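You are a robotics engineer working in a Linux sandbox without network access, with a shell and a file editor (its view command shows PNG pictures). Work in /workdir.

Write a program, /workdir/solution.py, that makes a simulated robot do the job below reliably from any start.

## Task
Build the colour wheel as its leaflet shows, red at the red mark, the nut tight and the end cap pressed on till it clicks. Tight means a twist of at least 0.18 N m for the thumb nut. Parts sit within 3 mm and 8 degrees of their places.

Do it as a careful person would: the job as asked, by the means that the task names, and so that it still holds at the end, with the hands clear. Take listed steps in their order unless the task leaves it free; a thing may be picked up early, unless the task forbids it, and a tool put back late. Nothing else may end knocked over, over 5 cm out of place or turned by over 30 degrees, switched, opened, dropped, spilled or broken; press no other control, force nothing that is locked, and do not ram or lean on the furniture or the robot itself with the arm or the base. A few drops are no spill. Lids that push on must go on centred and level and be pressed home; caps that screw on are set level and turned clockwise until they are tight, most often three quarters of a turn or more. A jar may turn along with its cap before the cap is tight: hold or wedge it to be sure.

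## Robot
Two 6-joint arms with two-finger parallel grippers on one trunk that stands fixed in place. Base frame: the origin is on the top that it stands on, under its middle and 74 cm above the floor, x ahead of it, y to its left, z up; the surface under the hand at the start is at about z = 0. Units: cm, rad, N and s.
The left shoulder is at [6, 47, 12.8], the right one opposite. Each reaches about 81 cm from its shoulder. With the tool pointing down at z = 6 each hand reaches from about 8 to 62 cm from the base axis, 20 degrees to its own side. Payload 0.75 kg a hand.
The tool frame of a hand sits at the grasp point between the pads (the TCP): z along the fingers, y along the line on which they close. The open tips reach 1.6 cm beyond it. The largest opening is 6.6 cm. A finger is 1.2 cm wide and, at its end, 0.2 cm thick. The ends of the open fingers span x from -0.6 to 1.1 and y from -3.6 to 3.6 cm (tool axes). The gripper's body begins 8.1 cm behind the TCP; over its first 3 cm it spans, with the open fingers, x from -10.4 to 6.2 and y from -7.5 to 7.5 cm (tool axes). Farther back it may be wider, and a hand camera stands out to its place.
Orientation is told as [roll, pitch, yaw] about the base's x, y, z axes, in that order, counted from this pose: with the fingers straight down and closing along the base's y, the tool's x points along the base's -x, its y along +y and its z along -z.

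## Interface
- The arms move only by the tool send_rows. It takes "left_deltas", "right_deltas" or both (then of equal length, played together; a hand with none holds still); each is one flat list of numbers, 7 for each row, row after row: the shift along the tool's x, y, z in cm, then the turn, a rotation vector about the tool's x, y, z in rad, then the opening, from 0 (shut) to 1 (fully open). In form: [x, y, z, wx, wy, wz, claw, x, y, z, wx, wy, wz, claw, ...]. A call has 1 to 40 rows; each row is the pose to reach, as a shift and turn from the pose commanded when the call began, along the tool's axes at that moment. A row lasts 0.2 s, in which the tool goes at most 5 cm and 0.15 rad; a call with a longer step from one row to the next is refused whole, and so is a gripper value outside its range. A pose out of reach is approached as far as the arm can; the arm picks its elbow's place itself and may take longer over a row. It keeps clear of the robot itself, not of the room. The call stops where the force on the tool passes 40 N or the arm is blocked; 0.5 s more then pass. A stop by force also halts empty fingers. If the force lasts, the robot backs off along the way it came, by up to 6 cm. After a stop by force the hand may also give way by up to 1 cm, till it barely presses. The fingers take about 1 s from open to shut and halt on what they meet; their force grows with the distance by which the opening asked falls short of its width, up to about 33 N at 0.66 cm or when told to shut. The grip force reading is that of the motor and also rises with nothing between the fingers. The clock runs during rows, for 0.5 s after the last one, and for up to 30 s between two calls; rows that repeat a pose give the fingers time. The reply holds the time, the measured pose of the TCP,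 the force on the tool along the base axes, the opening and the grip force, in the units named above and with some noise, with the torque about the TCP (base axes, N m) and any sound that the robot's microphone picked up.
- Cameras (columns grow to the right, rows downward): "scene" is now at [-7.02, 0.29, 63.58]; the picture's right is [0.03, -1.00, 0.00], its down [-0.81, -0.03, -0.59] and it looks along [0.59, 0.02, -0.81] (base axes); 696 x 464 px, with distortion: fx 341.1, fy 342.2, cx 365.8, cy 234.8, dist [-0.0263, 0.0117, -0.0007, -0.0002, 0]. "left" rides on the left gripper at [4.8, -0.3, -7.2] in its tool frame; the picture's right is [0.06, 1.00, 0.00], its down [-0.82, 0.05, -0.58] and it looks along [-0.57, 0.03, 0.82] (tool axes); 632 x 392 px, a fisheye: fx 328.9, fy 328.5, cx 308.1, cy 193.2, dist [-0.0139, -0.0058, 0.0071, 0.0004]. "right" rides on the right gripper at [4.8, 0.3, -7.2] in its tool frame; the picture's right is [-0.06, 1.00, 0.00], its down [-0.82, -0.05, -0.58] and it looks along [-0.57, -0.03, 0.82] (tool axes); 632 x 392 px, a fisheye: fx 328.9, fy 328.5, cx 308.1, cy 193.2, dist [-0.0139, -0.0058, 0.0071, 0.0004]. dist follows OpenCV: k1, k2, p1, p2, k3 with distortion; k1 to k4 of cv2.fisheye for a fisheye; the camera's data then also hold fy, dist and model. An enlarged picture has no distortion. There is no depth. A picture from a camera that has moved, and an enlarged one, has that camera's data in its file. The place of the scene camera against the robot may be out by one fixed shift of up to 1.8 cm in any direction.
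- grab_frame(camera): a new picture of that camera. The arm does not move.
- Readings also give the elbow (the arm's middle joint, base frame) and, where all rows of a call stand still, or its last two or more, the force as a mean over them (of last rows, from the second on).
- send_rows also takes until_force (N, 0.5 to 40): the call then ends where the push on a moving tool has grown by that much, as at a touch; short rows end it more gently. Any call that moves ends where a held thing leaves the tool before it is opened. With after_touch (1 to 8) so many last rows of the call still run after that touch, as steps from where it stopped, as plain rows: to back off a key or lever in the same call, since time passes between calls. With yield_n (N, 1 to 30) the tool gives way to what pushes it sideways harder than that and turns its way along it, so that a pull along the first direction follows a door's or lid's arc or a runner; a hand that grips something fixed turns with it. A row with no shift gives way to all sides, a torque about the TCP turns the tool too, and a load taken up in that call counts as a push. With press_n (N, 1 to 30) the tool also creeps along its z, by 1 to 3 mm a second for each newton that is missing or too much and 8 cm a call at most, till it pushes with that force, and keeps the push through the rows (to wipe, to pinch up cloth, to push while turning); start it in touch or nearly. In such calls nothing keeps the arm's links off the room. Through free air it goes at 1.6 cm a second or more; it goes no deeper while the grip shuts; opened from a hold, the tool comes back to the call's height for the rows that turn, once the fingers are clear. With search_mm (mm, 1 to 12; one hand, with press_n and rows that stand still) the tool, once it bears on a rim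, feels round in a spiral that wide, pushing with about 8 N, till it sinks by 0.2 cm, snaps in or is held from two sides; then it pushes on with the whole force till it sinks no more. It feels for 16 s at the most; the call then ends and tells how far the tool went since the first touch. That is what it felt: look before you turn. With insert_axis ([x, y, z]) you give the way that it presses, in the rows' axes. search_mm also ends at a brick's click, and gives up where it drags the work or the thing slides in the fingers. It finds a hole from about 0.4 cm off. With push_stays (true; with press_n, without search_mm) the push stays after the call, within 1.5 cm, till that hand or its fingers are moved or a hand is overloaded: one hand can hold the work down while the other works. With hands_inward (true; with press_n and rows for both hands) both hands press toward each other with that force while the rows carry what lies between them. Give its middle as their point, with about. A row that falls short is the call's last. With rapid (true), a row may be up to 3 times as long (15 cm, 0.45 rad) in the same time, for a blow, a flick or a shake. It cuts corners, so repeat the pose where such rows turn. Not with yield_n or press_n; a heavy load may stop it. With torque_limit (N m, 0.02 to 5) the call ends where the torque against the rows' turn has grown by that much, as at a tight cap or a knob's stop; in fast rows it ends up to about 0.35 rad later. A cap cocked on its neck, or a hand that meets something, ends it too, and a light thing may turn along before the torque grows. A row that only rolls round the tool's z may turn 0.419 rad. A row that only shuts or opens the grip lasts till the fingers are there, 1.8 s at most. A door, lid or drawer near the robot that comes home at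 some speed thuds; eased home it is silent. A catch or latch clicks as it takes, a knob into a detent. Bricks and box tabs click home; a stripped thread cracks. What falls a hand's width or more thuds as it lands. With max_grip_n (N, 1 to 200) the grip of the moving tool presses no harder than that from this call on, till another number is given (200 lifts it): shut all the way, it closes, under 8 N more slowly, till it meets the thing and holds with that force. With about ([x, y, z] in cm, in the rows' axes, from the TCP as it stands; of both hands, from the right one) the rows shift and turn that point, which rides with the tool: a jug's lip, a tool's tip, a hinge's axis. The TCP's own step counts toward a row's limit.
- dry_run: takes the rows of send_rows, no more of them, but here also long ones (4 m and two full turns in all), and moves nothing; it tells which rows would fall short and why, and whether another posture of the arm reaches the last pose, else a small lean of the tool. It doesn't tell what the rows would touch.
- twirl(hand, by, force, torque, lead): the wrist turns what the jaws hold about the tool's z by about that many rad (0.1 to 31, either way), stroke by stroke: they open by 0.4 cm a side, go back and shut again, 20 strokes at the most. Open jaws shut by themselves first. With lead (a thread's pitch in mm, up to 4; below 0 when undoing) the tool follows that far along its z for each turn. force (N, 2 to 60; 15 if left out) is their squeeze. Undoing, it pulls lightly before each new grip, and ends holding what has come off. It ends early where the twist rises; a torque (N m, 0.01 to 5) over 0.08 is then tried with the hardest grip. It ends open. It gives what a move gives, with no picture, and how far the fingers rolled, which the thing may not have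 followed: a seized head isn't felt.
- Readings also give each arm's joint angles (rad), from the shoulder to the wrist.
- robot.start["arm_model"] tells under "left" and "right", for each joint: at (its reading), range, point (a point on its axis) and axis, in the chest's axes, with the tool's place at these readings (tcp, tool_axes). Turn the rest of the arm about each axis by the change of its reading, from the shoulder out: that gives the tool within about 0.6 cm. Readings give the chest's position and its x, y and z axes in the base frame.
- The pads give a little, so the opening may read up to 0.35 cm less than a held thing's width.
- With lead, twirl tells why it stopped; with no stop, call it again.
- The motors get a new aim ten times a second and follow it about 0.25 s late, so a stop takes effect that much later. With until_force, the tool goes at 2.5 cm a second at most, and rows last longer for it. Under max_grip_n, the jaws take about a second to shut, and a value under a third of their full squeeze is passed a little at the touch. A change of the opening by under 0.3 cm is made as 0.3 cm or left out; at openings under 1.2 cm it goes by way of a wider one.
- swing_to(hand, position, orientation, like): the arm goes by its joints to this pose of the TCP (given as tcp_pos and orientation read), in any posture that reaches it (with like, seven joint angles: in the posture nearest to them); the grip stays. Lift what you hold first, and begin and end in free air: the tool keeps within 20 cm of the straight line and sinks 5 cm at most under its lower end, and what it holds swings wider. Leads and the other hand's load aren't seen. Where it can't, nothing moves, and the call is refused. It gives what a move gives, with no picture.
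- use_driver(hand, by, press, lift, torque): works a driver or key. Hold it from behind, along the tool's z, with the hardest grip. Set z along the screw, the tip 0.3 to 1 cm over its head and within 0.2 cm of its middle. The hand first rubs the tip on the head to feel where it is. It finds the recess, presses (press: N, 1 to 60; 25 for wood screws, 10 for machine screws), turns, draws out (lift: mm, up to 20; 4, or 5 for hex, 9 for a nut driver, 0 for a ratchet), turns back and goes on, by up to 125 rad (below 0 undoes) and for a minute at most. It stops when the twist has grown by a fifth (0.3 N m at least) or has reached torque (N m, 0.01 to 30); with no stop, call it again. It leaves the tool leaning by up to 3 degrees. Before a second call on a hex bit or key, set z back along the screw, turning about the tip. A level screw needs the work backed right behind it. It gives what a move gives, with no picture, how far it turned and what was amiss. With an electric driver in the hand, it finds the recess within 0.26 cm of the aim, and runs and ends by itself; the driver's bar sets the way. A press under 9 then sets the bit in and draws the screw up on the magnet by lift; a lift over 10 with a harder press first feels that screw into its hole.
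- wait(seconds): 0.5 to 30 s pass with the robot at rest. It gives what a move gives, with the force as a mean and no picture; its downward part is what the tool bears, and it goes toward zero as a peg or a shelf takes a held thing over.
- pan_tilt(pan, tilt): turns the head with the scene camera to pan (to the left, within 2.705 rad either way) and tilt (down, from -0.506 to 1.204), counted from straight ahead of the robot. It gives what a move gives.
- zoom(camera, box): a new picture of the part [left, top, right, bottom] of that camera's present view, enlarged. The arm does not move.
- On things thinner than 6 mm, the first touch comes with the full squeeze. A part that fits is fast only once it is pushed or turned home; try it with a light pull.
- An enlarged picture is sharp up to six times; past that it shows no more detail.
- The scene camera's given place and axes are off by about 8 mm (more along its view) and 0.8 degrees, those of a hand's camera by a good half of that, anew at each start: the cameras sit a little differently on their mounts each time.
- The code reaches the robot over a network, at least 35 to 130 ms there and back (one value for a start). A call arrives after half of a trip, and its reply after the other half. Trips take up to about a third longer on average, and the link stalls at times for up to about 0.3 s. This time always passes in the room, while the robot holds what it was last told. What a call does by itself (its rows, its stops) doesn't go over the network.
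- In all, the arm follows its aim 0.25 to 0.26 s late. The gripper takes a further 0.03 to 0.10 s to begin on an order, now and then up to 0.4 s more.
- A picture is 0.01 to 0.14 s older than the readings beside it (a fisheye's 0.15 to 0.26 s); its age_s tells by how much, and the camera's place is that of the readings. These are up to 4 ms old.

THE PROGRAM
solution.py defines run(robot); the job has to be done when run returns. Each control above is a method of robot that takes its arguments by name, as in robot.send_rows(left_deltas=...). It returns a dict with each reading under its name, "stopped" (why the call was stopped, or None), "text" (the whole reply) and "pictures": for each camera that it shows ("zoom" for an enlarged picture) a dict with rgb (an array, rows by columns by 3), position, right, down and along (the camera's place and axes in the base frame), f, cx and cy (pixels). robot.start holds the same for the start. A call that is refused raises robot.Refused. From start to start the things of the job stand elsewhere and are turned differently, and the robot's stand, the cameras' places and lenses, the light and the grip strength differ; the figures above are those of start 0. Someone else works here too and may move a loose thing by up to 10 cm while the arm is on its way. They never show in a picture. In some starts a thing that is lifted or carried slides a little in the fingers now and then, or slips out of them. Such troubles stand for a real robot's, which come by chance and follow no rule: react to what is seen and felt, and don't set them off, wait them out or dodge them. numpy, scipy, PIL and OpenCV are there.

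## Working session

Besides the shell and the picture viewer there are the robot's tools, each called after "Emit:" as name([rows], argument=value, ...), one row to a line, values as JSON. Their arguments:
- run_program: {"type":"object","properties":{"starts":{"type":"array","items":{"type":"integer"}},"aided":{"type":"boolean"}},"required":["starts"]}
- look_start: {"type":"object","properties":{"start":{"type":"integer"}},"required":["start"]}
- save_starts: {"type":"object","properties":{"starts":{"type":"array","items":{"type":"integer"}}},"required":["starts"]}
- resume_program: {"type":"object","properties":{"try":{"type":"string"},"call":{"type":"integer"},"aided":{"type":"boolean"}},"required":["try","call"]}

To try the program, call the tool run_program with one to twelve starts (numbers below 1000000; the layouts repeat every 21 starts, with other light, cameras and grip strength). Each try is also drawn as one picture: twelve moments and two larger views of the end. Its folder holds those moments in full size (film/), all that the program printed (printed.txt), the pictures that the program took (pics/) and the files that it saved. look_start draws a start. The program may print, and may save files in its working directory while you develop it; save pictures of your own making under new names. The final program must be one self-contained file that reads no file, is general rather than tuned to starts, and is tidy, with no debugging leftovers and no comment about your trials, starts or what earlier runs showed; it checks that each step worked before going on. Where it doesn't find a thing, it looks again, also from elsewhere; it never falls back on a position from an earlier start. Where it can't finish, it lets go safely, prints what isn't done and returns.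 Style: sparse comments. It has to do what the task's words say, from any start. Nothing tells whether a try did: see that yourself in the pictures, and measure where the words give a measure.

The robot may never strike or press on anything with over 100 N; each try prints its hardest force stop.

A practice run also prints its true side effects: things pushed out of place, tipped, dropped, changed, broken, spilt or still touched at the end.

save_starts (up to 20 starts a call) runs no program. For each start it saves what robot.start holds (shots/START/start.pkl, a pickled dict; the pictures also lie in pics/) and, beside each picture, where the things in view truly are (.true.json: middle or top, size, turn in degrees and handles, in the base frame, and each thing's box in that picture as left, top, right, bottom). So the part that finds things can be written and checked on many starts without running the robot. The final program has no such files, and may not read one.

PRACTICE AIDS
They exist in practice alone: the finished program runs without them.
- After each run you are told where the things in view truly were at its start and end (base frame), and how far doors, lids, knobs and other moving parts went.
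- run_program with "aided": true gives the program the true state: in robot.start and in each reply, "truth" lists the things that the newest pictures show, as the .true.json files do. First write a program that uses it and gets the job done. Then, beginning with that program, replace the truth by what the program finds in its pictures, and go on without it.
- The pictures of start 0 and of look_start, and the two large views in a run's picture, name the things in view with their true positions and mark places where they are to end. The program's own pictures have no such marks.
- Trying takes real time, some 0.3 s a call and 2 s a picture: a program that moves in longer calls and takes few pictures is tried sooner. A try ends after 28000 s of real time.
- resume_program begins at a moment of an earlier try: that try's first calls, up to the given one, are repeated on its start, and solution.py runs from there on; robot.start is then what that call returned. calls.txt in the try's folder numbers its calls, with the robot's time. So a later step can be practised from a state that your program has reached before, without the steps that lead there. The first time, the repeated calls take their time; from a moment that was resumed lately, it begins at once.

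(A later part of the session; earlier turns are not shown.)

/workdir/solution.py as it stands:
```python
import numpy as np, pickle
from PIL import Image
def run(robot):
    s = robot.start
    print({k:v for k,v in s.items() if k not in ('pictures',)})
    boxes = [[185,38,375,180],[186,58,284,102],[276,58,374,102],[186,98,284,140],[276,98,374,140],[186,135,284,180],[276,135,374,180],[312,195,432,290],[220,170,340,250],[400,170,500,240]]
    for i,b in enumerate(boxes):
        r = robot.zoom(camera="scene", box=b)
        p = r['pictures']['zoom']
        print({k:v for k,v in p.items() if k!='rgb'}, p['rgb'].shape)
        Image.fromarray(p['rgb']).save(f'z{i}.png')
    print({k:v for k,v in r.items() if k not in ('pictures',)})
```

View /tmp/m0.png

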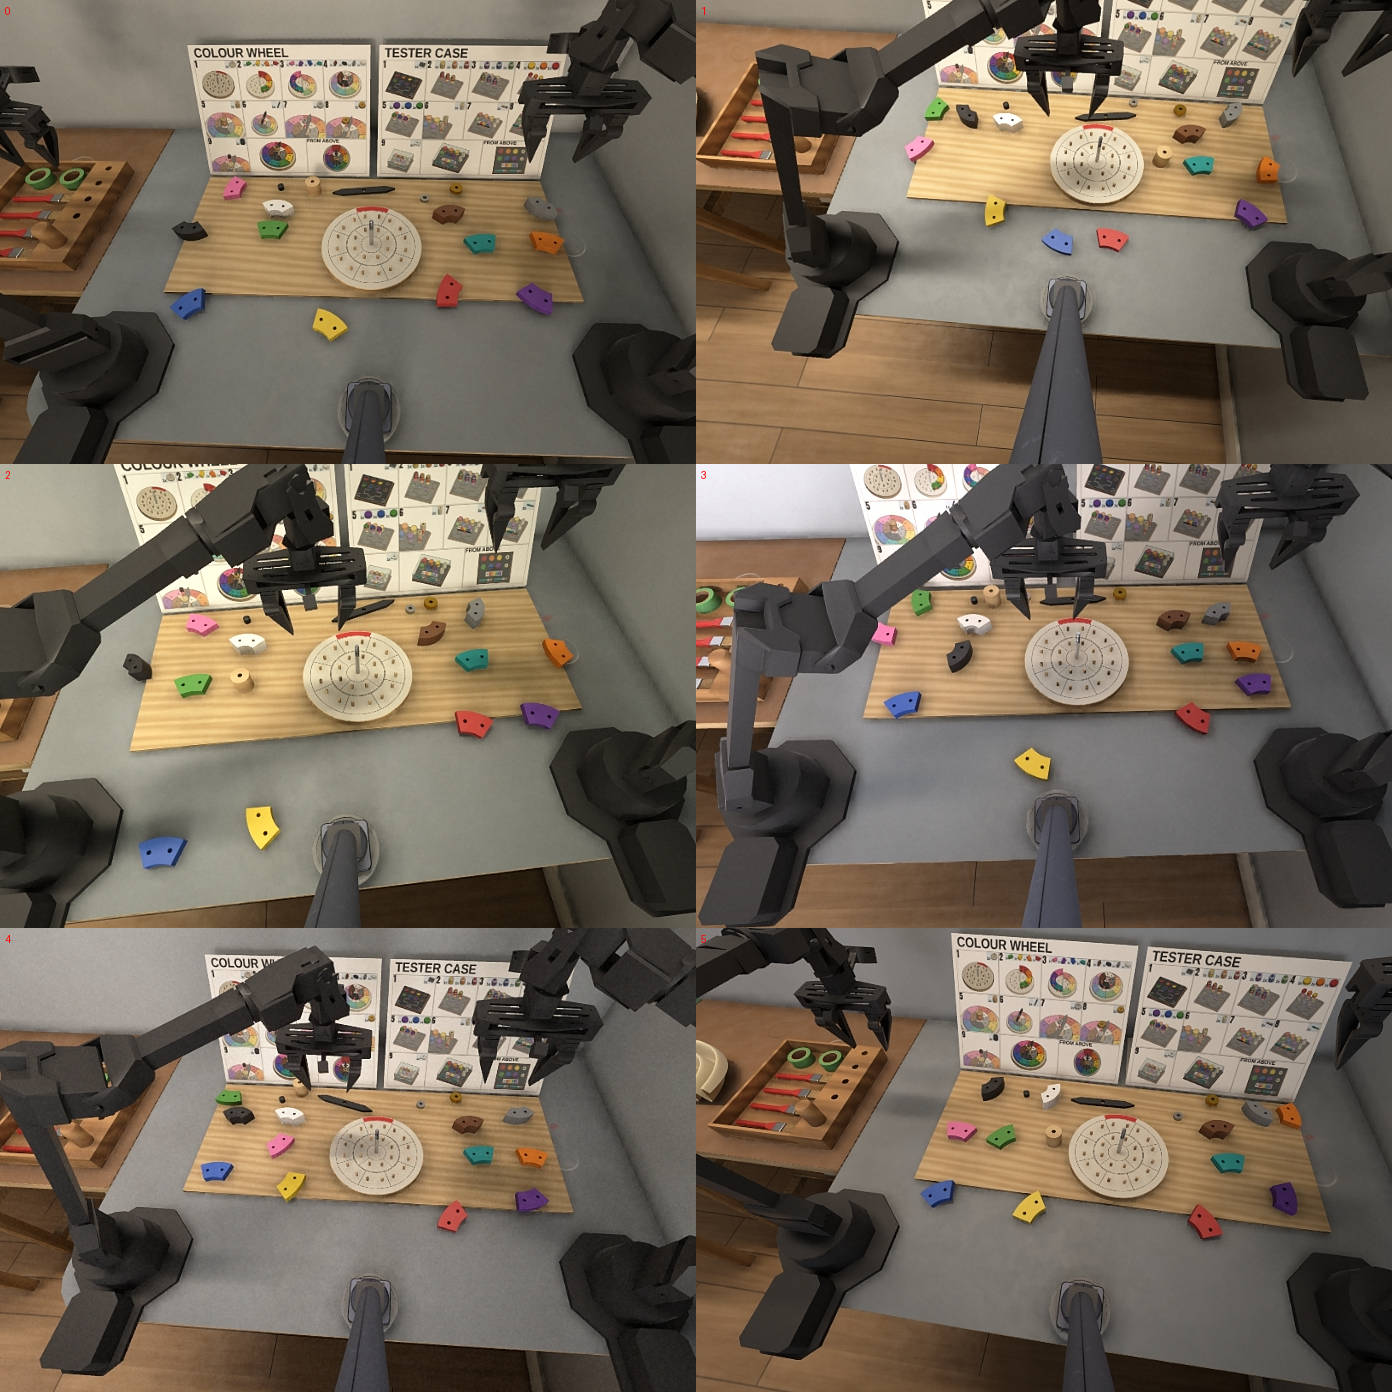

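View /tmp/m1.png

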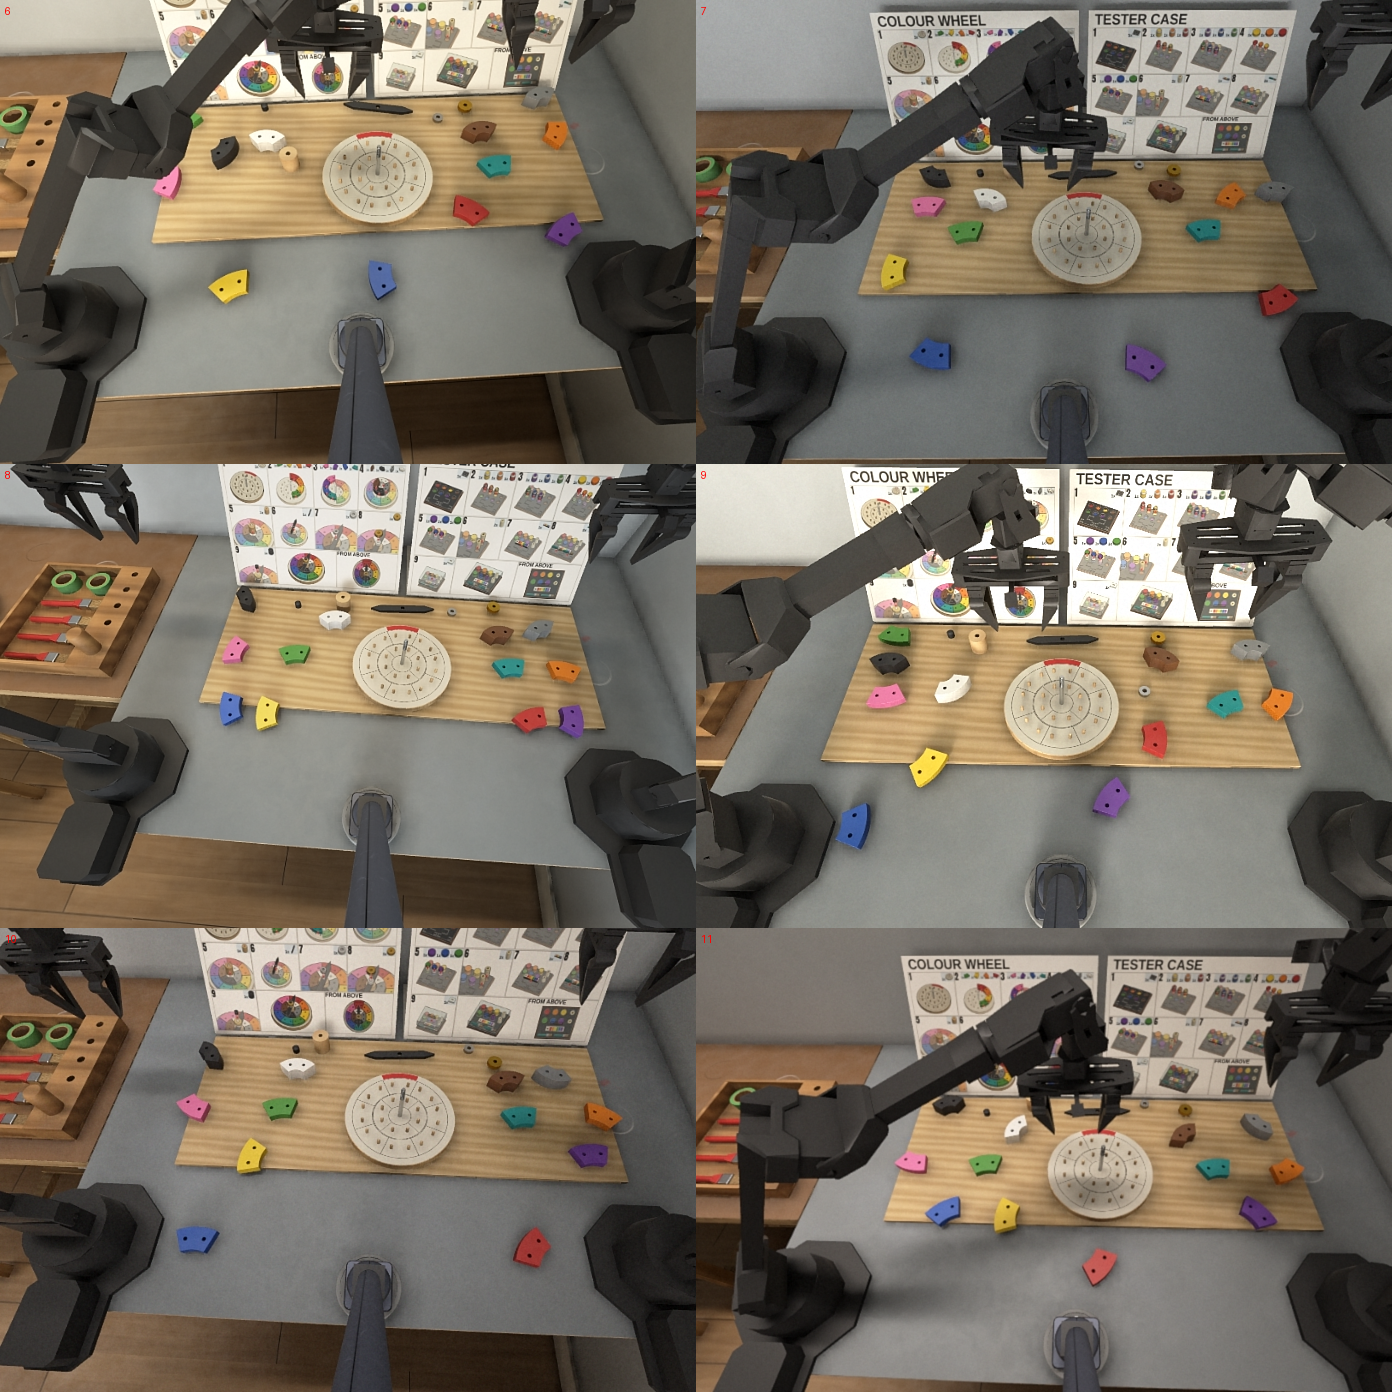

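View /tmp/m2.png

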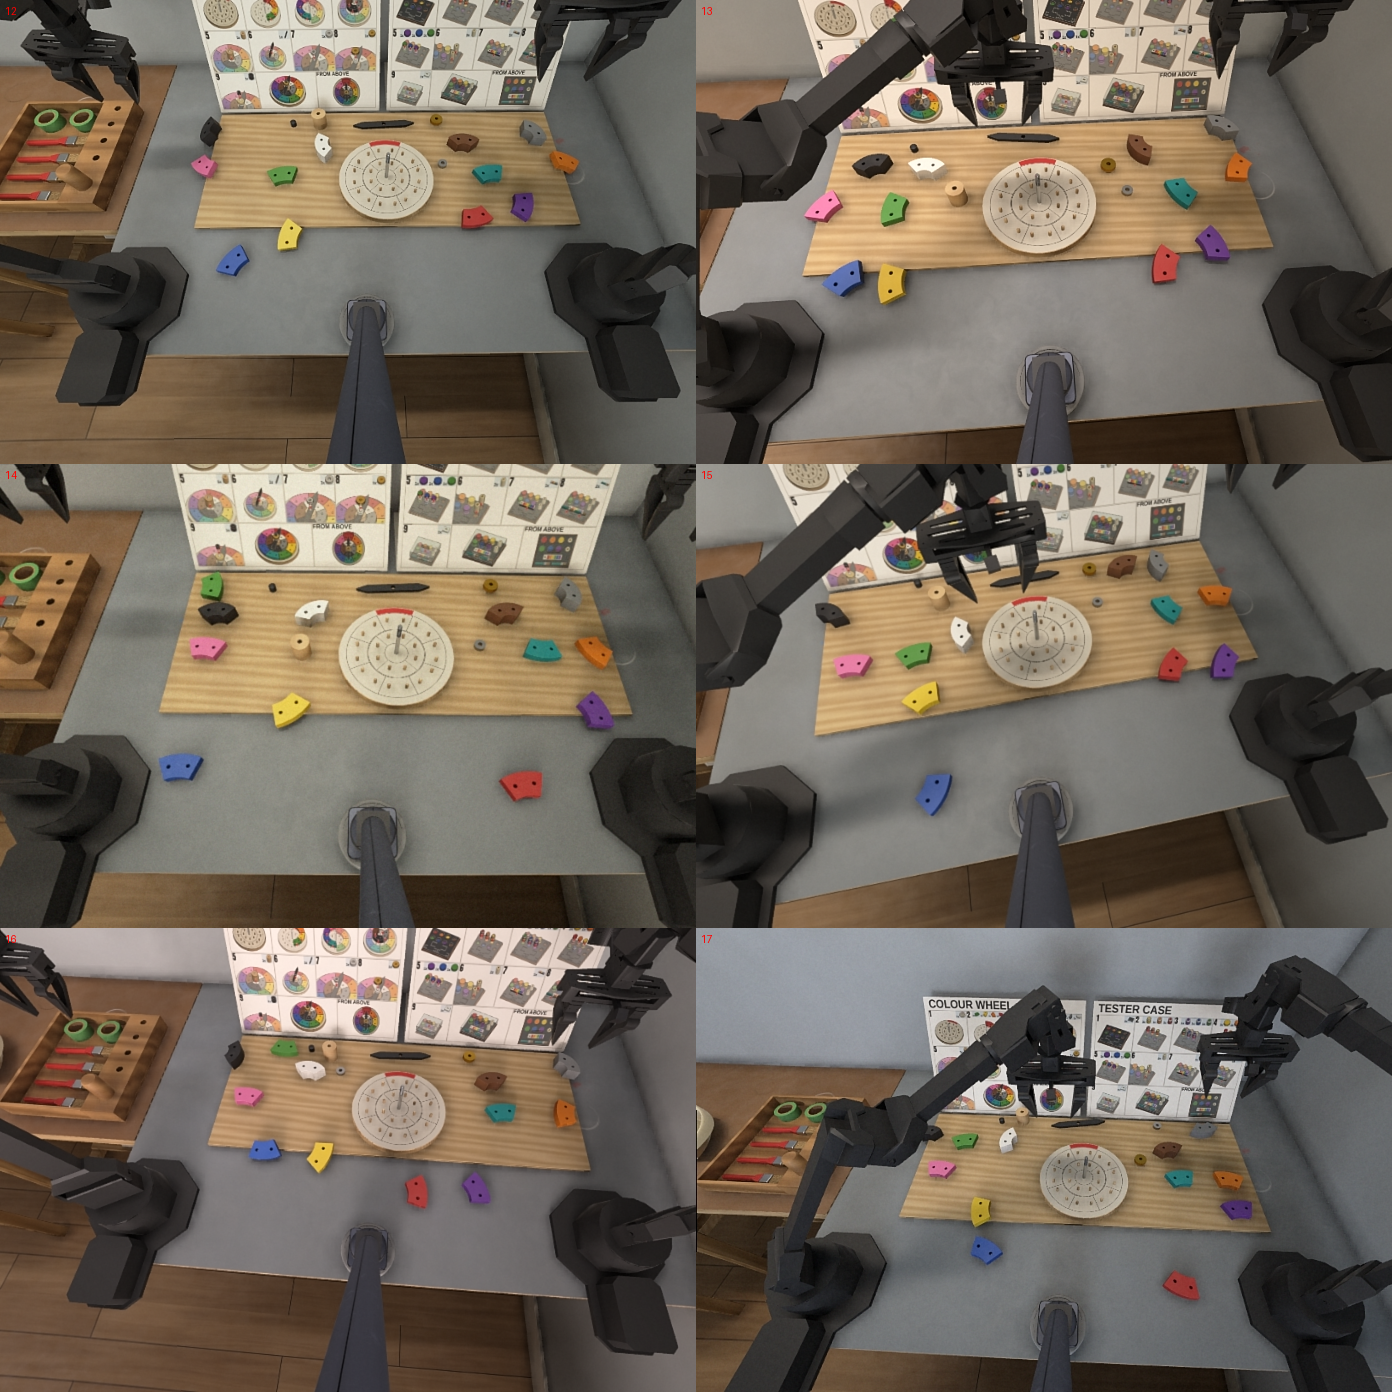

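```bash
cd /workdir; python3 -c "
import json,collections,pickle
T=collections.defaultdict(list)
for s in range(20):
    seen={}
    for c in ('scene','left','right'):
        for t in json.load(open(f'shots/{s}/pics/000_{c}.true.json'))['things']:
            seen[t['name']]=t
    for n,t in seen.items(): T[n].append((s,t))
for n,l in T.items():
    print(n,l[0][1]['size'], set(tuple(t['size']) for s,t in l))
    print('  '+' | '.join(f\"{s}:{t['centre'][0]:.0f},{t['centre'][1]:.0f},{t['centre'][2]} y{t['yaw']:.0f}\"+(f\" T{t['tilt']}\" if t['tilt'] else '') for s,t in l))
for s in range(20):
    d=pickle.load(open(f'shots/{s}/start.pkl','rb'))
    print(s,[(round(d['pictures'][c]['f']),round(d['pictures'][c]['cx']),round(d['pictures'][c]['cy'])) for c in ('scene','left','right')], d['pictures']['left'].keys() if s==0 else '')
"
```

```text
red colour block [7.1, 4.3, 1.5] {(7.1, 4.3, 1.5)}
  0:22,-15,1.7 y-22 | 1:14,-9,0.8 y-101 | 2:19,-25,1.4 y-110 T13 | 3:19,-27,1.3 y52 T10 | 4:18,-16,1.2 y-37 T10 | 5:19,-22,1.3 y-139 T11 | 6:24,-21,1.7 y-126 | 7:19,-38,1.3 y114 T13 | 8:21,-32,1.7 y-66 | 9:26,-16,1.7 y175 | 10:8,-27,0.8 y-37 | 11:13,-4,0.8 y140 | 12:22,-24,1.7 y102 | 13:18,-21,1.2 y-19 T10 | 14:8,-25,0.8 y-82 | 15:22,-29,1.7 y-40 | 16:13,-9,0.8 y-173 | 17:8,-25,0.8 y70 | 18:7,-12,0.8 y118 | 19:5,-16,0.8 y122
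orange colour block [7.1, 4.3, 1.5] {(7.1, 4.3, 1.5)}
  0:34,-38,1.7 y-107 | 1:33,-44,1.7 y-17 | 2:34,-47,1.7 y9 | 3:34,-41,1.7 y-100 | 4:34,-36,1.7 y-100 | 5:49,-45,1.7 y-176 | 6:41,-43,1.7 y154 | 7:42,-36,1.7 y-48 | 8:34,-41,1.7 y-100 | 9:34,-41,1.7 y142 | 10:34,-45,1.7 y-120 | 11:33,-43,1.7 y119 | 12:37,-47,1.6 y-105 T13 | 13:38,-40,1.7 y-30 | 14:34,-43,1.7 y33 | 15:36,-44,1.7 y-103 | 16:34,-44,1.7 y-7 | 17:34,-41,1.7 y-100 | 18:34,-46,1.7 y-118 | 19:36,-39,1.7 y-11
yellow colour block [7.1, 4.3, 1.5] {(7.1, 4.3, 1.5)}
  0:15,8,0.8 y-122 | 1:18,17,1.3 y1 T9 | 2:5,13,0.8 y22 | 3:11,4,0.8 y59 | 4:23,19,1.7 y153 | 5:17,12,1.2 y-38 T9 | 6:11,22,0.8 y-66 | 7:25,32,1.7 y5 | 8:19,22,1.4 y2 T10 | 9:20,23,1.5 y141 T12 | 10:22,23,1.7 y-10 | 11:22,13,1.7 y-5 | 12:18,16,1.3 y-15 T10 | 13:18,26,1.3 y3 T8 | 14:21,14,1.7 y128 | 15:24,18,1.7 y-64 | 16:20,12,1.4 y158 T11 | 17:23,19,1.7 y11 | 18:11,24,0.8 y151 | 19:22,16,1.7 y-65
green colour block [7.1, 4.3, 1.5] {(7.1, 4.3, 1.5)}
  0:36,23,1.7 y-90 | 1:45,36,1.7 y-16 | 2:33,28,1.7 y-85 | 3:50,30,1.7 y12 | 4:48,40,1.7 y88 | 5:33,21,1.7 y-46 | 6:49,36,1.7 y125 | 7:34,19,1.7 y-80 | 8:34,19,1.7 y-80 | 9:50,36,1.7 y79 | 10:34,19,1.7 y-80 | 11:34,19,1.7 y-80 | 12:34,19,1.7 y-80 | 13:33,28,1.7 y-5 | 14:49,33,1.7 y-172 | 15:34,19,1.7 y-80 | 16:49,25,1.7 y89 | 17:43,27,1.7 y-77 | 18:49,32,1.7 y173 | 19:44,39,1.4 y21 T14
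teal colour block [7.1, 4.3, 1.5] {(7.1, 4.3, 1.5)}
  0:34,-24,1.7 y-82 | 1:34,-29,1.7 y-82 | 2:34,-29,1.7 y-82 | 3:34,-29,1.7 y-82 | 4:34,-24,1.7 y-82 | 5:34,-29,1.7 y-82 | 6:34,-29,1.7 y-82 | 7:34,-29,1.7 y-82 | 8:34,-29,1.7 y-82 | 9:33,-31,1.7 y-65 | 10:34,-29,1.7 y-82 | 11:34,-29,1.7 y-82 | 12:34,-29,1.7 y-82 | 13:33,-28,1.7 y28 | 14:34,-33,1.7 y84 | 15:35,-33,1.7 y26 | 16:34,-29,1.7 y-82 | 17:34,-29,1.7 y-82 | 18:34,-29,1.7 y-82 | 19:34,-29,1.7 y-82
blue colour block [7.1, 4.3, 1.5] {(7.1, 4.3, 1.5)}
  0:18,36,1.2 y-56 T10 | 1:13,2,0.8 y67 | 2:3,29,0.8 y-90 | 3:23,30,1.7 y-71 | 4:26,36,1.7 y-84 | 5:18,31,1.2 y-60 T9 | 6:12,-4,0.8 y8 | 7:10,22,0.8 y76 | 8:20,30,1.4 y10 T11 | 9:9,33,0.8 y-175 | 10:7,30,0.8 y-88 | 11:22,26,1.7 y-57 | 12:13,28,0.8 y-36 | 13:19,34,1.4 y-56 T12 | 14:11,32,0.8 y-87 | 15:7,17,0.8 y149 | 16:20,24,1.5 y97 T20 | 17:14,16,0.8 y-117 | 18:26,20,1.7 y68 | 19:18,29,0.8 y-71
purple colour block [7.1, 4.3, 1.5] {(7.1, 4.3, 1.5)}
  0:21,-32,1.7 y53 | 1:22,-38,1.7 y-131 | 2:20,-38,1.4 y-108 T15 | 3:26,-41,1.7 y-85 | 4:23,-33,1.7 y108 | 5:27,-39,1.7 y177 | 6:19,-39,1.3 y-54 T11 | 7:8,-13,0.8 y-120 | 8:22,-40,1.7 y171 | 9:14,-8,0.8 y-37 | 10:26,-41,1.7 y-85 | 11:23,-34,1.7 y-141 | 12:25,-35,1.7 y162 | 13:22,-30,1.7 y-165 | 14:21,-40,1.7 y-163 | 15:20,-40,1.6 y-33 T18 | 16:14,-22,0.8 y-156 | 17:26,-41,1.7 y-85 | 18:9,-26,0.8 y-138 | 19:20,-41,1.4 y-129 T14
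pink colour block [7.1, 4.3, 1.5] {(7.1, 4.3, 1.5)}
  0:49,35,1.7 y-9 | 1:34,38,1.7 y144 | 2:49,28,1.7 y-119 | 3:40,38,1.7 y67 | 4:34,24,1.7 y142 | 5:34,31,1.7 y-95 | 6:33,37,1.7 y177 | 7:40,28,1.7 y-90 | 8:34,33,1.7 y-11 | 9:34,34,1.7 y102 | 10:33,37,1.7 y59 | 11:34,35,1.7 y77 | 12:37,38,1.6 y51 T13 | 13:34,41,1.7 y-35 | 14:34,31,1.7 y-95 | 15:34,31,1.7 y-95 | 16:34,31,1.7 y-95 | 17:34,31,1.7 y-95 | 18:35,30,1.7 y180 | 19:36,38,1.5 y-85 T13
white shade block [7.4, 3.7, 2.7] {(7.4, 3.7, 2.7)}
  0:42,22,2.3 y-96 | 1:42,17,2.3 y-96 | 2:42,17,2.3 y-96 | 3:42,17,2.3 y-96 | 4:42,22,2.3 y-96 | 5:47,12,2.3 y157 | 6:42,17,2.3 y-96 | 7:41,15,2.3 y-109 | 8:44,11,2.3 y-83 | 9:36,21,2.3 y127 | 10:43,17,2.3 y-90 | 11:42,14,2.3 y-29 | 12:41,10,2.3 y14 | 13:42,22,2.3 y-96 | 14:42,11,2.3 y-60 | 15:36,10,2.3 y6 | 16:42,17,2.3 y-96 | 17:43,15,2.3 y-18 | 18:49,-8,2.3 y-171 | 19:35,14,2.3 y-132
grey shade block [7.4, 3.7, 2.7] {(7.4, 3.7, 2.7)}
  0:43,-39,2.3 y50 | 1:49,-38,2.3 y146 | 2:46,-32,2.3 y159 | 3:44,-37,2.3 y-62 | 4:46,-34,2.3 y99 | 5:48,-37,2.3 y46 | 6:51,-42,2.3 y-75 | 7:43,-46,2.3 y-93 | 8:44,-37,2.3 y-67 | 9:46,-39,2.3 y-92 | 10:44,-36,2.3 y72 | 11:45,-40,2.3 y40 | 12:45,-41,2.3 y-145 | 13:49,-40,2.3 y-129 | 14:47,-41,2.3 y-169 | 15:47,-34,2.3 y2 | 16:48,-46,2.3 y-146 | 17:50,-38,2.3 y99 | 18:45,-44,2.3 y-41 | 19:46,-42,2.3 y-124
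black shade block [7.4, 3.7, 2.7] {(7.4, 3.7, 2.7)}
  0:35,41,2.3 y90 | 1:43,28,2.3 y48 | 2:39,40,1.9 y-142 T14 | 3:34,20,2.3 y151 | 4:41,35,2.3 y-86 | 5:47,27,2.3 y148 | 6:40,26,2.3 y149 | 7:48,28,2.3 y69 | 8:48,34,2.3 y-151 | 9:41,35,2.3 y-86 | 10:46,36,2.3 y-141 | 11:50,30,2.3 y-74 | 12:47,39,2.0 y-10 T22 | 13:44,34,2.3 y-72 | 14:41,30,2.3 y-86 | 15:46,36,2.3 y-125 | 16:46,37,2.3 y179 | 17:45,38,2.3 y-86 | 18:33,21,2.3 y-88 | 19:46,26,2.3 y-68
brown shade block [7.4, 3.7, 2.7] {(7.4, 3.7, 2.7)}
  0:41,-17,2.3 y-84 | 1:42,-27,2.3 y-83 | 2:41,-21,2.3 y116 | 3:42,-27,2.3 y-83 | 4:42,-22,2.3 y-83 | 5:42,-27,2.3 y-83 | 6:42,-27,2.3 y-83 | 7:43,-22,2.3 y-109 | 8:42,-27,2.3 y-83 | 9:43,-20,2.3 y-117 | 10:42,-27,2.3 y-83 | 11:42,-23,2.3 y-52 | 12:42,-24,2.3 y-96 | 13:44,-21,2.3 y28 | 14:42,-27,2.3 y-83 | 15:48,-26,2.3 y-76 | 16:42,-27,2.3 y-83 | 17:42,-27,2.3 y-83 | 18:40,-24,2.3 y-89 | 19:42,-27,2.3 y-83
wooden hub [3.5, 3.3, 3.8] {(3.5, 3.3, 3.8)}
  0:49,15,2.8 y-90 | 1:34,-20,2.8 y152 | 2:32,18,2.8 y-90 | 3:49,14,2.8 y66 | 4:52,21,2.8 y-178 | 5:34,10,2.8 y93 | 6:36,12,2.8 y86 | 7:50,11,2.8 y89 | 8:49,10,2.8 y-90 | 9:47,18,2.8 y179 | 10:51,13,2.8 y-58 | 11:51,10,2.8 y-125 | 12:50,12,2.8 y-62 | 13:35,16,2.8 y119 | 14:33,13,2.8 y6 | 15:46,14,2.8 y-20 | 16:48,13,2.8 y-177 | 17:52,13,2.8 y-173 | 18:45,17,2.8 y174 | 19:44,12,2.8 y75
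pointer [15.6, 1.8, 0.8] {(15.6, 1.8, 0.8)}
  0:49,2,1.3 y96 | 1:47,-7,1.3 y98 | 2:50,-8,1.3 y-72 | 3:49,-5,1.3 y-87 | 4:48,9,1.3 y-107 | 5:47,-0,1.3 y91 | 6:51,-6,1.3 y-101 | 7:49,-5,1.3 y-87 | 8:49,-5,1.3 y-87 | 9:49,0,1.3 y-87 | 10:49,-5,1.3 y-87 | 11:49,-5,1.3 y-87 | 12:49,-5,1.3 y-87 | 13:50,3,1.3 y84 | 14:49,-5,1.3 y-87 | 15:49,-5,1.3 y-87 | 16:49,-5,1.3 y-87 | 17:51,-3,1.3 y-81 | 18:36,11,1.3 y0 | 19:49,-5,1.3 y-87
steel collar [2.2, 2.1, 0.8] {(2.2, 2.1, 0.8)}
  0:47,-12,1.3 y-180 | 1:52,-14,1.3 y-165 | 2:49,-18,1.3 y-90 | 3:51,6,1.3 y93 | 4:49,-10,1.3 y-124 | 5:46,-18,1.3 y41 | 6:47,-19,1.3 y124 | 7:52,-18,1.3 y121 | 8:49,-17,1.3 y-97 | 9:36,-16,1.3 y60 | 10:52,-20,1.3 y142 | 11:52,-16,1.3 y26 | 12:37,-18,1.3 y-113 | 13:35,-17,1.3 y155 | 14:35,-21,1.3 y135 | 15:40,-19,1.3 y43 | 16:43,10,1.3 y43 | 17:51,-26,1.3 y-81 | 18:46,-20,1.3 y-83 | 19:46,-18,1.3 y-162
thumb nut [3.0, 3.0, 1.4] {(3.0, 3.0, 1.4)}
  0:50,-20,1.6 y-90 | 1:50,-25,1.6 y-90 | 2:50,-23,1.6 y142 | 3:50,-16,1.6 y-95 | 4:51,-20,1.6 y-90 | 5:51,-27,1.6 y136 | 6:50,-25,1.6 y-90 | 7:50,-25,1.6 y-90 | 8:51,-27,1.6 y155 | 9:50,-20,1.6 y-90 | 10:47,-25,1.6 y-170 | 11:50,-25,1.6 y-90 | 12:50,-18,1.6 y-58 | 13:41,-14,1.6 y-29 | 14:50,-25,1.6 y-90 | 15:49,-19,1.6 y95 | 16:50,-22,1.6 y96 | 17:39,-19,1.6 y99 | 18:51,-23,1.6 y112 | 19:49,-23,1.6 y51
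0 [(341, 366, 235), (329, 308, 193), (329, 308, 193)] dict_keys(['position', 'right', 'down', 'along', 'f', 'cx', 'cy', 'fy', 'dist', 'model', 'age_s', 'rgb'])
1 [(306, 366, 235), (329, 308, 193), (329, 308, 193)] 
2 [(362, 366, 235), (329, 308, 193), (329, 308, 193)] 
3 [(348, 366, 235), (329, 308, 193), (329, 308, 193)] 
4 [(318, 366, 235), (329, 308, 193), (329, 308, 193)] 
5 [(326, 366, 235), (329, 308, 193), (329, 308, 193)] 
6 [(362, 366, 235), (329, 308, 193), (329, 308, 193)] 
7 [(370, 366, 235), (329, 308, 193), (329, 308, 193)] 
8 [(324, 366, 235), (329, 308, 193), (329, 308, 193)] 
9 [(384, 366, 235), (329, 308, 193), (329, 308, 193)] 
10 [(354, 366, 235), (329, 308, 193), (329, 308, 193)] 
11 [(348, 366, 235), (329, 308, 193), (329, 308, 193)] 
12 [(312, 366, 235), (329, 308, 193), (329, 308, 193)] 
13 [(384, 366, 235), (329, 308, 193), (329, 308, 193)] 
14 [(380, 366, 235), (329, 308, 193), (329, 308, 193)] 
15 [(356, 366, 235), (329, 308, 193), (329, 308, 193)] 
16 [(312, 366, 235), (329, 308, 193), (329, 308, 193)] 
17 [(297, 366, 235), (329, 308, 193), (329, 308, 193)] 
18 [(331, 366, 235), (329, 308, 193), (329, 308, 193)] 
19 [(321, 366, 235), (329, 308, 193), (329, 308, 193)] 
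```

```bash
mkdir -p /workdir/dev && cd /workdir/dev && cat > base0.py <<'EOF'
import numpy as np, pickle, cv2
from scipy.spatial.transform import Rotation as Rot
R0=np.diag([-1.,1,-1])
def rot(rpy): return Rot.from_euler('xyz',rpy).as_matrix()@R0
class Log:
    def __init__(s,robot):
        s.r=robot; s.log=[('start',{},robot.start)]; s.last=dict(robot.start); s.start=robot.start; s.Refused=robot.Refused
    def __getattr__(s,n):
        def f(**k):
            r=getattr(s.r,n)(**k)
            s.log.append((n,k,r)); s.last.update(r)
            return r
        return f
    def save(s): pickle.dump(s.log,open('log.pkl','wb'))
def pose(L,h): return np.array(L.last[h+'_tcp_pos']),rot(L.last[h+'_orientation'])
def move(L,h,p,R=None,claw=1.0,step=3.0,hold=1,**kw):
    p0,Ra=pose(L,h)
    if R is None: R=Ra
    d=Ra.T@(np.array(p)-p0); w=Rot.from_matrix(Ra.T@R).as_rotvec()
    return rel(L,h,d,w,claw,step,hold,**kw)
def rel(L,h,d,w=(0,0,0),claw=1.0,step=3.0,hold=1,**kw):
    d=np.array(d,float); w=np.array(w,float)
    n=int(max(1,np.ceil(np.linalg.norm(d)/step),np.ceil(np.linalg.norm(w)/0.14)))
    rows=[]
    for i in list(range(1,n+1))+[n]*hold: rows+=list(d*i/n)+list(w*i/n)+[claw]
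    return L.send_rows(**{h+'_deltas':[float(x) for x in rows]},**kw)
def show(L,h,tag=''):
    l=L.last
    print(tag,l['t'],l[h+'_tcp_pos'],l[h+'_orientation'],'F',l[h+'_ft_force'],'w',l[h+'_width'],l[h+'_grip_force'],'q',l[h+'_joint angles'],l['stopped'])
EOF
cat > e1.py <<'EOF'
def run(robot):
    L=Log(robot)
    try:
        h='right'
        r=move(L,h,[28,-4,20],rot([0,0,0])); print(r['text']); print(r['pictures'].keys())
        for p,y in [([30,-4,16],0),([30,-4,16],0),([33,-6,14],0.8),([33,-6,14],1.57),([32,-6,13],-0.8),([32,-6,13],-1.57),([27,-3,12],0),([26,-24,12],0),([31,-24,7],0),([41,-17,11],0),([44,-17,11],0)]:
            r=move(L,h,p,rot([0,0,y])); show(L,h,str(p)+str(y))
            r=L.grab_frame(camera=h)
            r=L.zoom(camera=h,box=[158,20,458,260])
        print(r['text'])
    finally:
        L.save()
EOF
cat base0.py e1.py > ../solution.py
```

```text
(no output)
```

Emit:
run_program(starts=[0])

```text
start 0: the program ran to its end; ended at 26 s after 34 calls; force stops 0; side effects: none; picture: runs/003_start0/film.png
truly, at the start (base frame, cm): red colour block middle [21.7, -15.4, 1.7], turned -22.0 degrees; orange colour block middle [34.1, -38.0, 1.7], turned -107.0 degrees; yellow colour block middle [14.7, 8.2, 0.8], turned -122.0 degrees; green colour block middle [36.3, 23.0, 1.7], turned -90.0 degrees; teal colour block middle [33.5, -23.7, 1.7], turned -82.0 degrees; blue colour block middle [17.9, 36.0, 1.2], turned -56.0 degrees; purple colour block middle [21.0, -32.5, 1.7], turned 53.0 degrees; pink colour block middle [48.9, 34.6, 1.7], turned -9.0 degrees; white shade block middle [41.9, 22.3, 2.3], turned -96.0 degrees; grey shade block middle [43.4, -39.1, 2.3], turned 50.0 degrees; black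 shade block middle [35.2, 41.2, 2.3], turned 90.0 degrees; brown shade block middle [41.1, -17.3, 2.3], turned -84.0 degrees; wooden hub middle [48.7, 14.8, 2.8], turned -90.0 degrees; pointer middle [49.0, 2.5, 1.3], turned 96.0 degrees; steel collar middle [46.8, -12.3, 1.3], turned -180.0 degrees; thumb nut middle [49.7, -20.2, 1.6], turned -90.0 degrees
truly, at the end (base frame, cm): red colour block middle [21.7, -15.4, 1.7], turned -22.0 degrees; orange colour block middle [34.1, -38.0, 1.7], turned -107.0 degrees; yellow colour block middle [14.7, 8.2, 0.8], turned -122.0 degrees; green colour block middle [36.3, 23.0, 1.7], turned -90.0 degrees; teal colour block middle [33.5, -23.7, 1.7], turned -82.0 degrees; blue colour block middle [17.9, 36.0, 1.2], turned -56.0 degrees; purple colour block middle [21.0, -32.5, 1.7], turned 53.0 degrees; pink colour block middle [48.9, 34.6, 1.7], turned -9.0 degrees; white shade block middle [41.9, 22.3, 2.3], turned -96.0 degrees; grey shade block middle [43.4, -39.1, 2.3], turned 50.0 degrees; black shade block middle [35.2, 41.2, 2.3], turned 90.0 degrees; brown shade block middle [41.1, -17.3, 2.3], turned -84.0 degrees; wooden hub middle [48.7, 14.8, 2.8], turned -90.0 degrees; pointer middle [49.0, 2.5, 1.3], turned 96.0 degrees; steel collar middle [46.8, -12.3, 1.3], turned -180.0 degrees; thumb nut middle [49.7, -20.2, 1.6], turned -90.0 degrees
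t: 2.6
left_tcp_pos: [38.05, 63.97, 20.92]
left_orientation: [-0.012, 0.025, 0.005]
left_ft_force: [0.1, 0.4, -1.0]
left_wrist_torque: [0.01, -0.03, -0.01]
left_width: 6.59
left_grip_force: 0.0
left_joint angles: [-0.485, 0.031, 0.0, 1.597, -0.002, 1.541, -0.482]
left_elbow: [12.1, 50.2, 42.6]
right_tcp_pos: [28.26, -4.37, 19.77]
right_orientation: [-0.011, -0.001, 0.0]
right_ft_force: [-5.4, -9.9, -3.5]
right_wrist_torque: [0.07, 0.02, 0.06]
right_width: 6.59
right_grip_force: 0.0
right_joint angles: [1.091, 0.45, 0.0, 1.037, -0.003, 1.665, 1.091]
right_elbow: [14.48, -30.72, 37.21]
right joints allow a turn about the tool's z of: [1.92, -4.014]
chest position: [-0.01, -0.0, 12.79]
chest axes: [[1.0, 0.0, 0.0], [0.0, 1.0, 0.0], [0.0, 0.0, 1.0]]
head pan, tilt: [0.033, 0.942]
dict_keys([])
[30, -4, 16]0 3.8 [29.92, -3.4, 16.55] [0.009, -0.011, -0.002] F [0.3, 0.7, 3.0] w 6.59 0.0 q [1.072, 0.496, 0.0, 1.072, -0.003, 1.564, 1.072] None
[30, -4, 16]0 4.9 [29.87, -3.93, 15.3] [-0.007, 0.011, 0.0] F [3.5, 8.0, 2.1] w 6.59 0.1 q [1.063, 0.496, 0.0, 1.112, 0.005, 1.546, 1.061] None
[33, -6, 14]0.8 7.0 [32.87, -6.11, 13.57] [-0.003, 0.007, 0.8] F [1.7, 6.0, -0.4] w 6.59 0.1 q [0.99, 0.485, 0.0, 1.187, -0.002, 1.478, 0.188] None
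[33, -6, 14]1.57 9.0 [32.88, -6.17, 13.68] [0.005, 0.009, 1.574] F [-0.5, -0.5, -3.1] w 6.59 0.1 q [0.99, 0.483, 0.0, 1.185, -0.002, 1.484, -0.586] None
[32, -6, 13]-0.8 13.3 [32.55, -5.9, 13.28] [0.008, 0.004, -0.8] F [6.9, 9.4, 0.4] w 6.59 0.0 q [0.997, 0.471, 0.0, 1.218, 0.002, 1.442, 1.794] None
[32, -6, 13]-1.57 15.4 [32.01, -6.03, 13.0] [0.001, 0.0, -1.571] F [3.3, 5.3, -0.3] w 6.59 0.1 q [1.005, 0.464, 0.0, 1.239, -0.002, 1.436, 2.576] None
[27, -3, 12]0 18.8 [26.86, -3.23, 12.61] [0.002, -0.005, -0.005] F [-2.0, -4.9, -0.8] w 6.59 0.2 q [1.127, 0.464, 0.0, 1.253, -0.003, 1.421, 1.133] None
[26, -24, 12]0 21.0 [25.89, -23.34, 11.82] [0.01, 0.0, 0.007] F [3.3, 4.6, 0.9] w 6.59 0.0 q [0.867, -0.096, 0.0, 2.059, 0.009, 1.171, 0.855] None
[31, -24, 7]0 22.5 [30.49, -24.26, 7.31] [0.002, 0.005, -0.002] F [-5.3, -3.5, -0.2] w 6.59 0.0 q [0.745, 0.056, 0.0, 2.046, 0.005, 1.045, 0.744] None
[41, -17, 11]0 24.4 [41.17, -17.13, 10.97] [0.002, 0.005, 0.0] F [-8.3, -5.1, -1.8] w 6.59 0.0 q [0.702, 0.398, 0.0, 1.417, 0.005, 1.332, 0.7] None
[44, -17, 11]0 25.5 [43.95, -17.03, 10.92] [-0.004, 0.0, -0.002] F [-6.8, -6.6, -1.2] w 6.59 0.1 q [0.668, 0.473, 0.0, 1.295, -0.002, 1.377, 0.67] None
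1.74 times; it has an f, cx and cy of its own
```

```bash
cd /workdir/dev; cat > mont.py <<'EOF'
import sys
from PIL import Image, ImageDraw
def mont(files,out,cols=2,scale=1.0):
    ims=[Image.open(f).convert('RGB') for f in files]
    W=int(max(i.size[0] for i in ims)*scale); H=int(max(i.size[1] for i in ims)*scale)
    rows=(len(ims)+cols-1)//cols
    o=Image.new('RGB',(cols*W,rows*H))
    for k,(im,f) in enumerate(zip(ims,files)):
        if scale!=1: im=im.resize((int(im.size[0]*scale),int(im.size[1]*scale)),Image.LANCZOS)
        ImageDraw.Draw(im).text((4,4),f.split('/')[-1],fill=(255,255,0))
        o.paste(im,((k%cols)*W,(k//cols)*H))
    o.save(out)
if __name__=='__main__':
    mont(sys.argv[4:],sys.argv[1],int(sys.argv[2]),float(sys.argv[3]))
EOF
cd ../runs/003_start0; ls pics | grep png | tr '\n' ' '; cat pics/002_zoom.json pics/001_right.json; python3 ../../dev/mont.py /tmp/a.png 2 1 pics/001_right.png pics/002_zoom.png pics/007_right.png pics/013_right.png pics/017_right.png pics/021_right.png
```

```text
000_left.png 000_right.png 000_scene.png 003_right.png 004_zoom.png 006_right.png 007_zoom.png 010_right.png 011_zoom.png 013_right.png 014_zoom.png 017_right.png 018_zoom.png 020_right.png 021_zoom.png 024_right.png 025_zoom.png 027_right.png 028_zoom.png 030_right.png 031_zoom.png 034_right.png 035_zoom.png 037_right.png 038_zoom.png cat: pics/002_zoom.json: No such file or directory
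cat: pics/001_right.json: No such file or directory
Traceback (most recent call last):
  File "/workdir/runs/003_start0/../../dev/mont.py", line 14, in <module>
    mont(sys.argv[4:],sys.argv[1],int(sys.argv[2]),float(sys.argv[3]))
    ~~~~^^^^^^^^^^^^^^^^^^^^^^^^^^^^^^^^^^^^^^^^^^^^^^^^^^^^^^^^^^^^^^
  File "/workdir/runs/003_start0/../../dev/mont.py", line 4, in mont
    ims=[Image.open(f).convert('RGB') for f in files]
         ~~~~~~~~~~^^^
FileNotFoundError: [Errno 2] No such file or directory: 'pics/001_right.png'
```

View /tmp/a.png

```text
The path /tmp/a.png does not exist. Please provide a valid path.
```

```bash
cd /workdir/runs/003_start0; cat pics/004_zoom.json pics/003_right.json; python3 ../../dev/mont.py /tmp/a.png 2 1 pics/003_right.png pics/004_zoom.png pics/013_right.png pics/024_right.png pics/030_right.png pics/037_right.png
```

```text
{"position": [25.2, -3.16, 23.59], "right": [0.0609, 0.9981, 0.0089], "down": [0.8111, -0.0546, 0.5823], "along": [0.5817, -0.0282, -0.8128], "f": 570.8, "cx": 316.1, "cy": 434.9, "age_s": 0.197}{"position": [25.2, -3.16, 23.59], "right": [0.0609, 0.9981, 0.0089], "down": [0.8111, -0.0547, 0.5824], "along": [0.5817, -0.0282, -0.8128], "f": 328.9, "cx": 308.1, "cy": 193.2, "fy": 328.5, "dist": [-0.0139, -0.0058, 0.0071, 0.0004], "model": "fisheye", "age_s": 0.204}
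```

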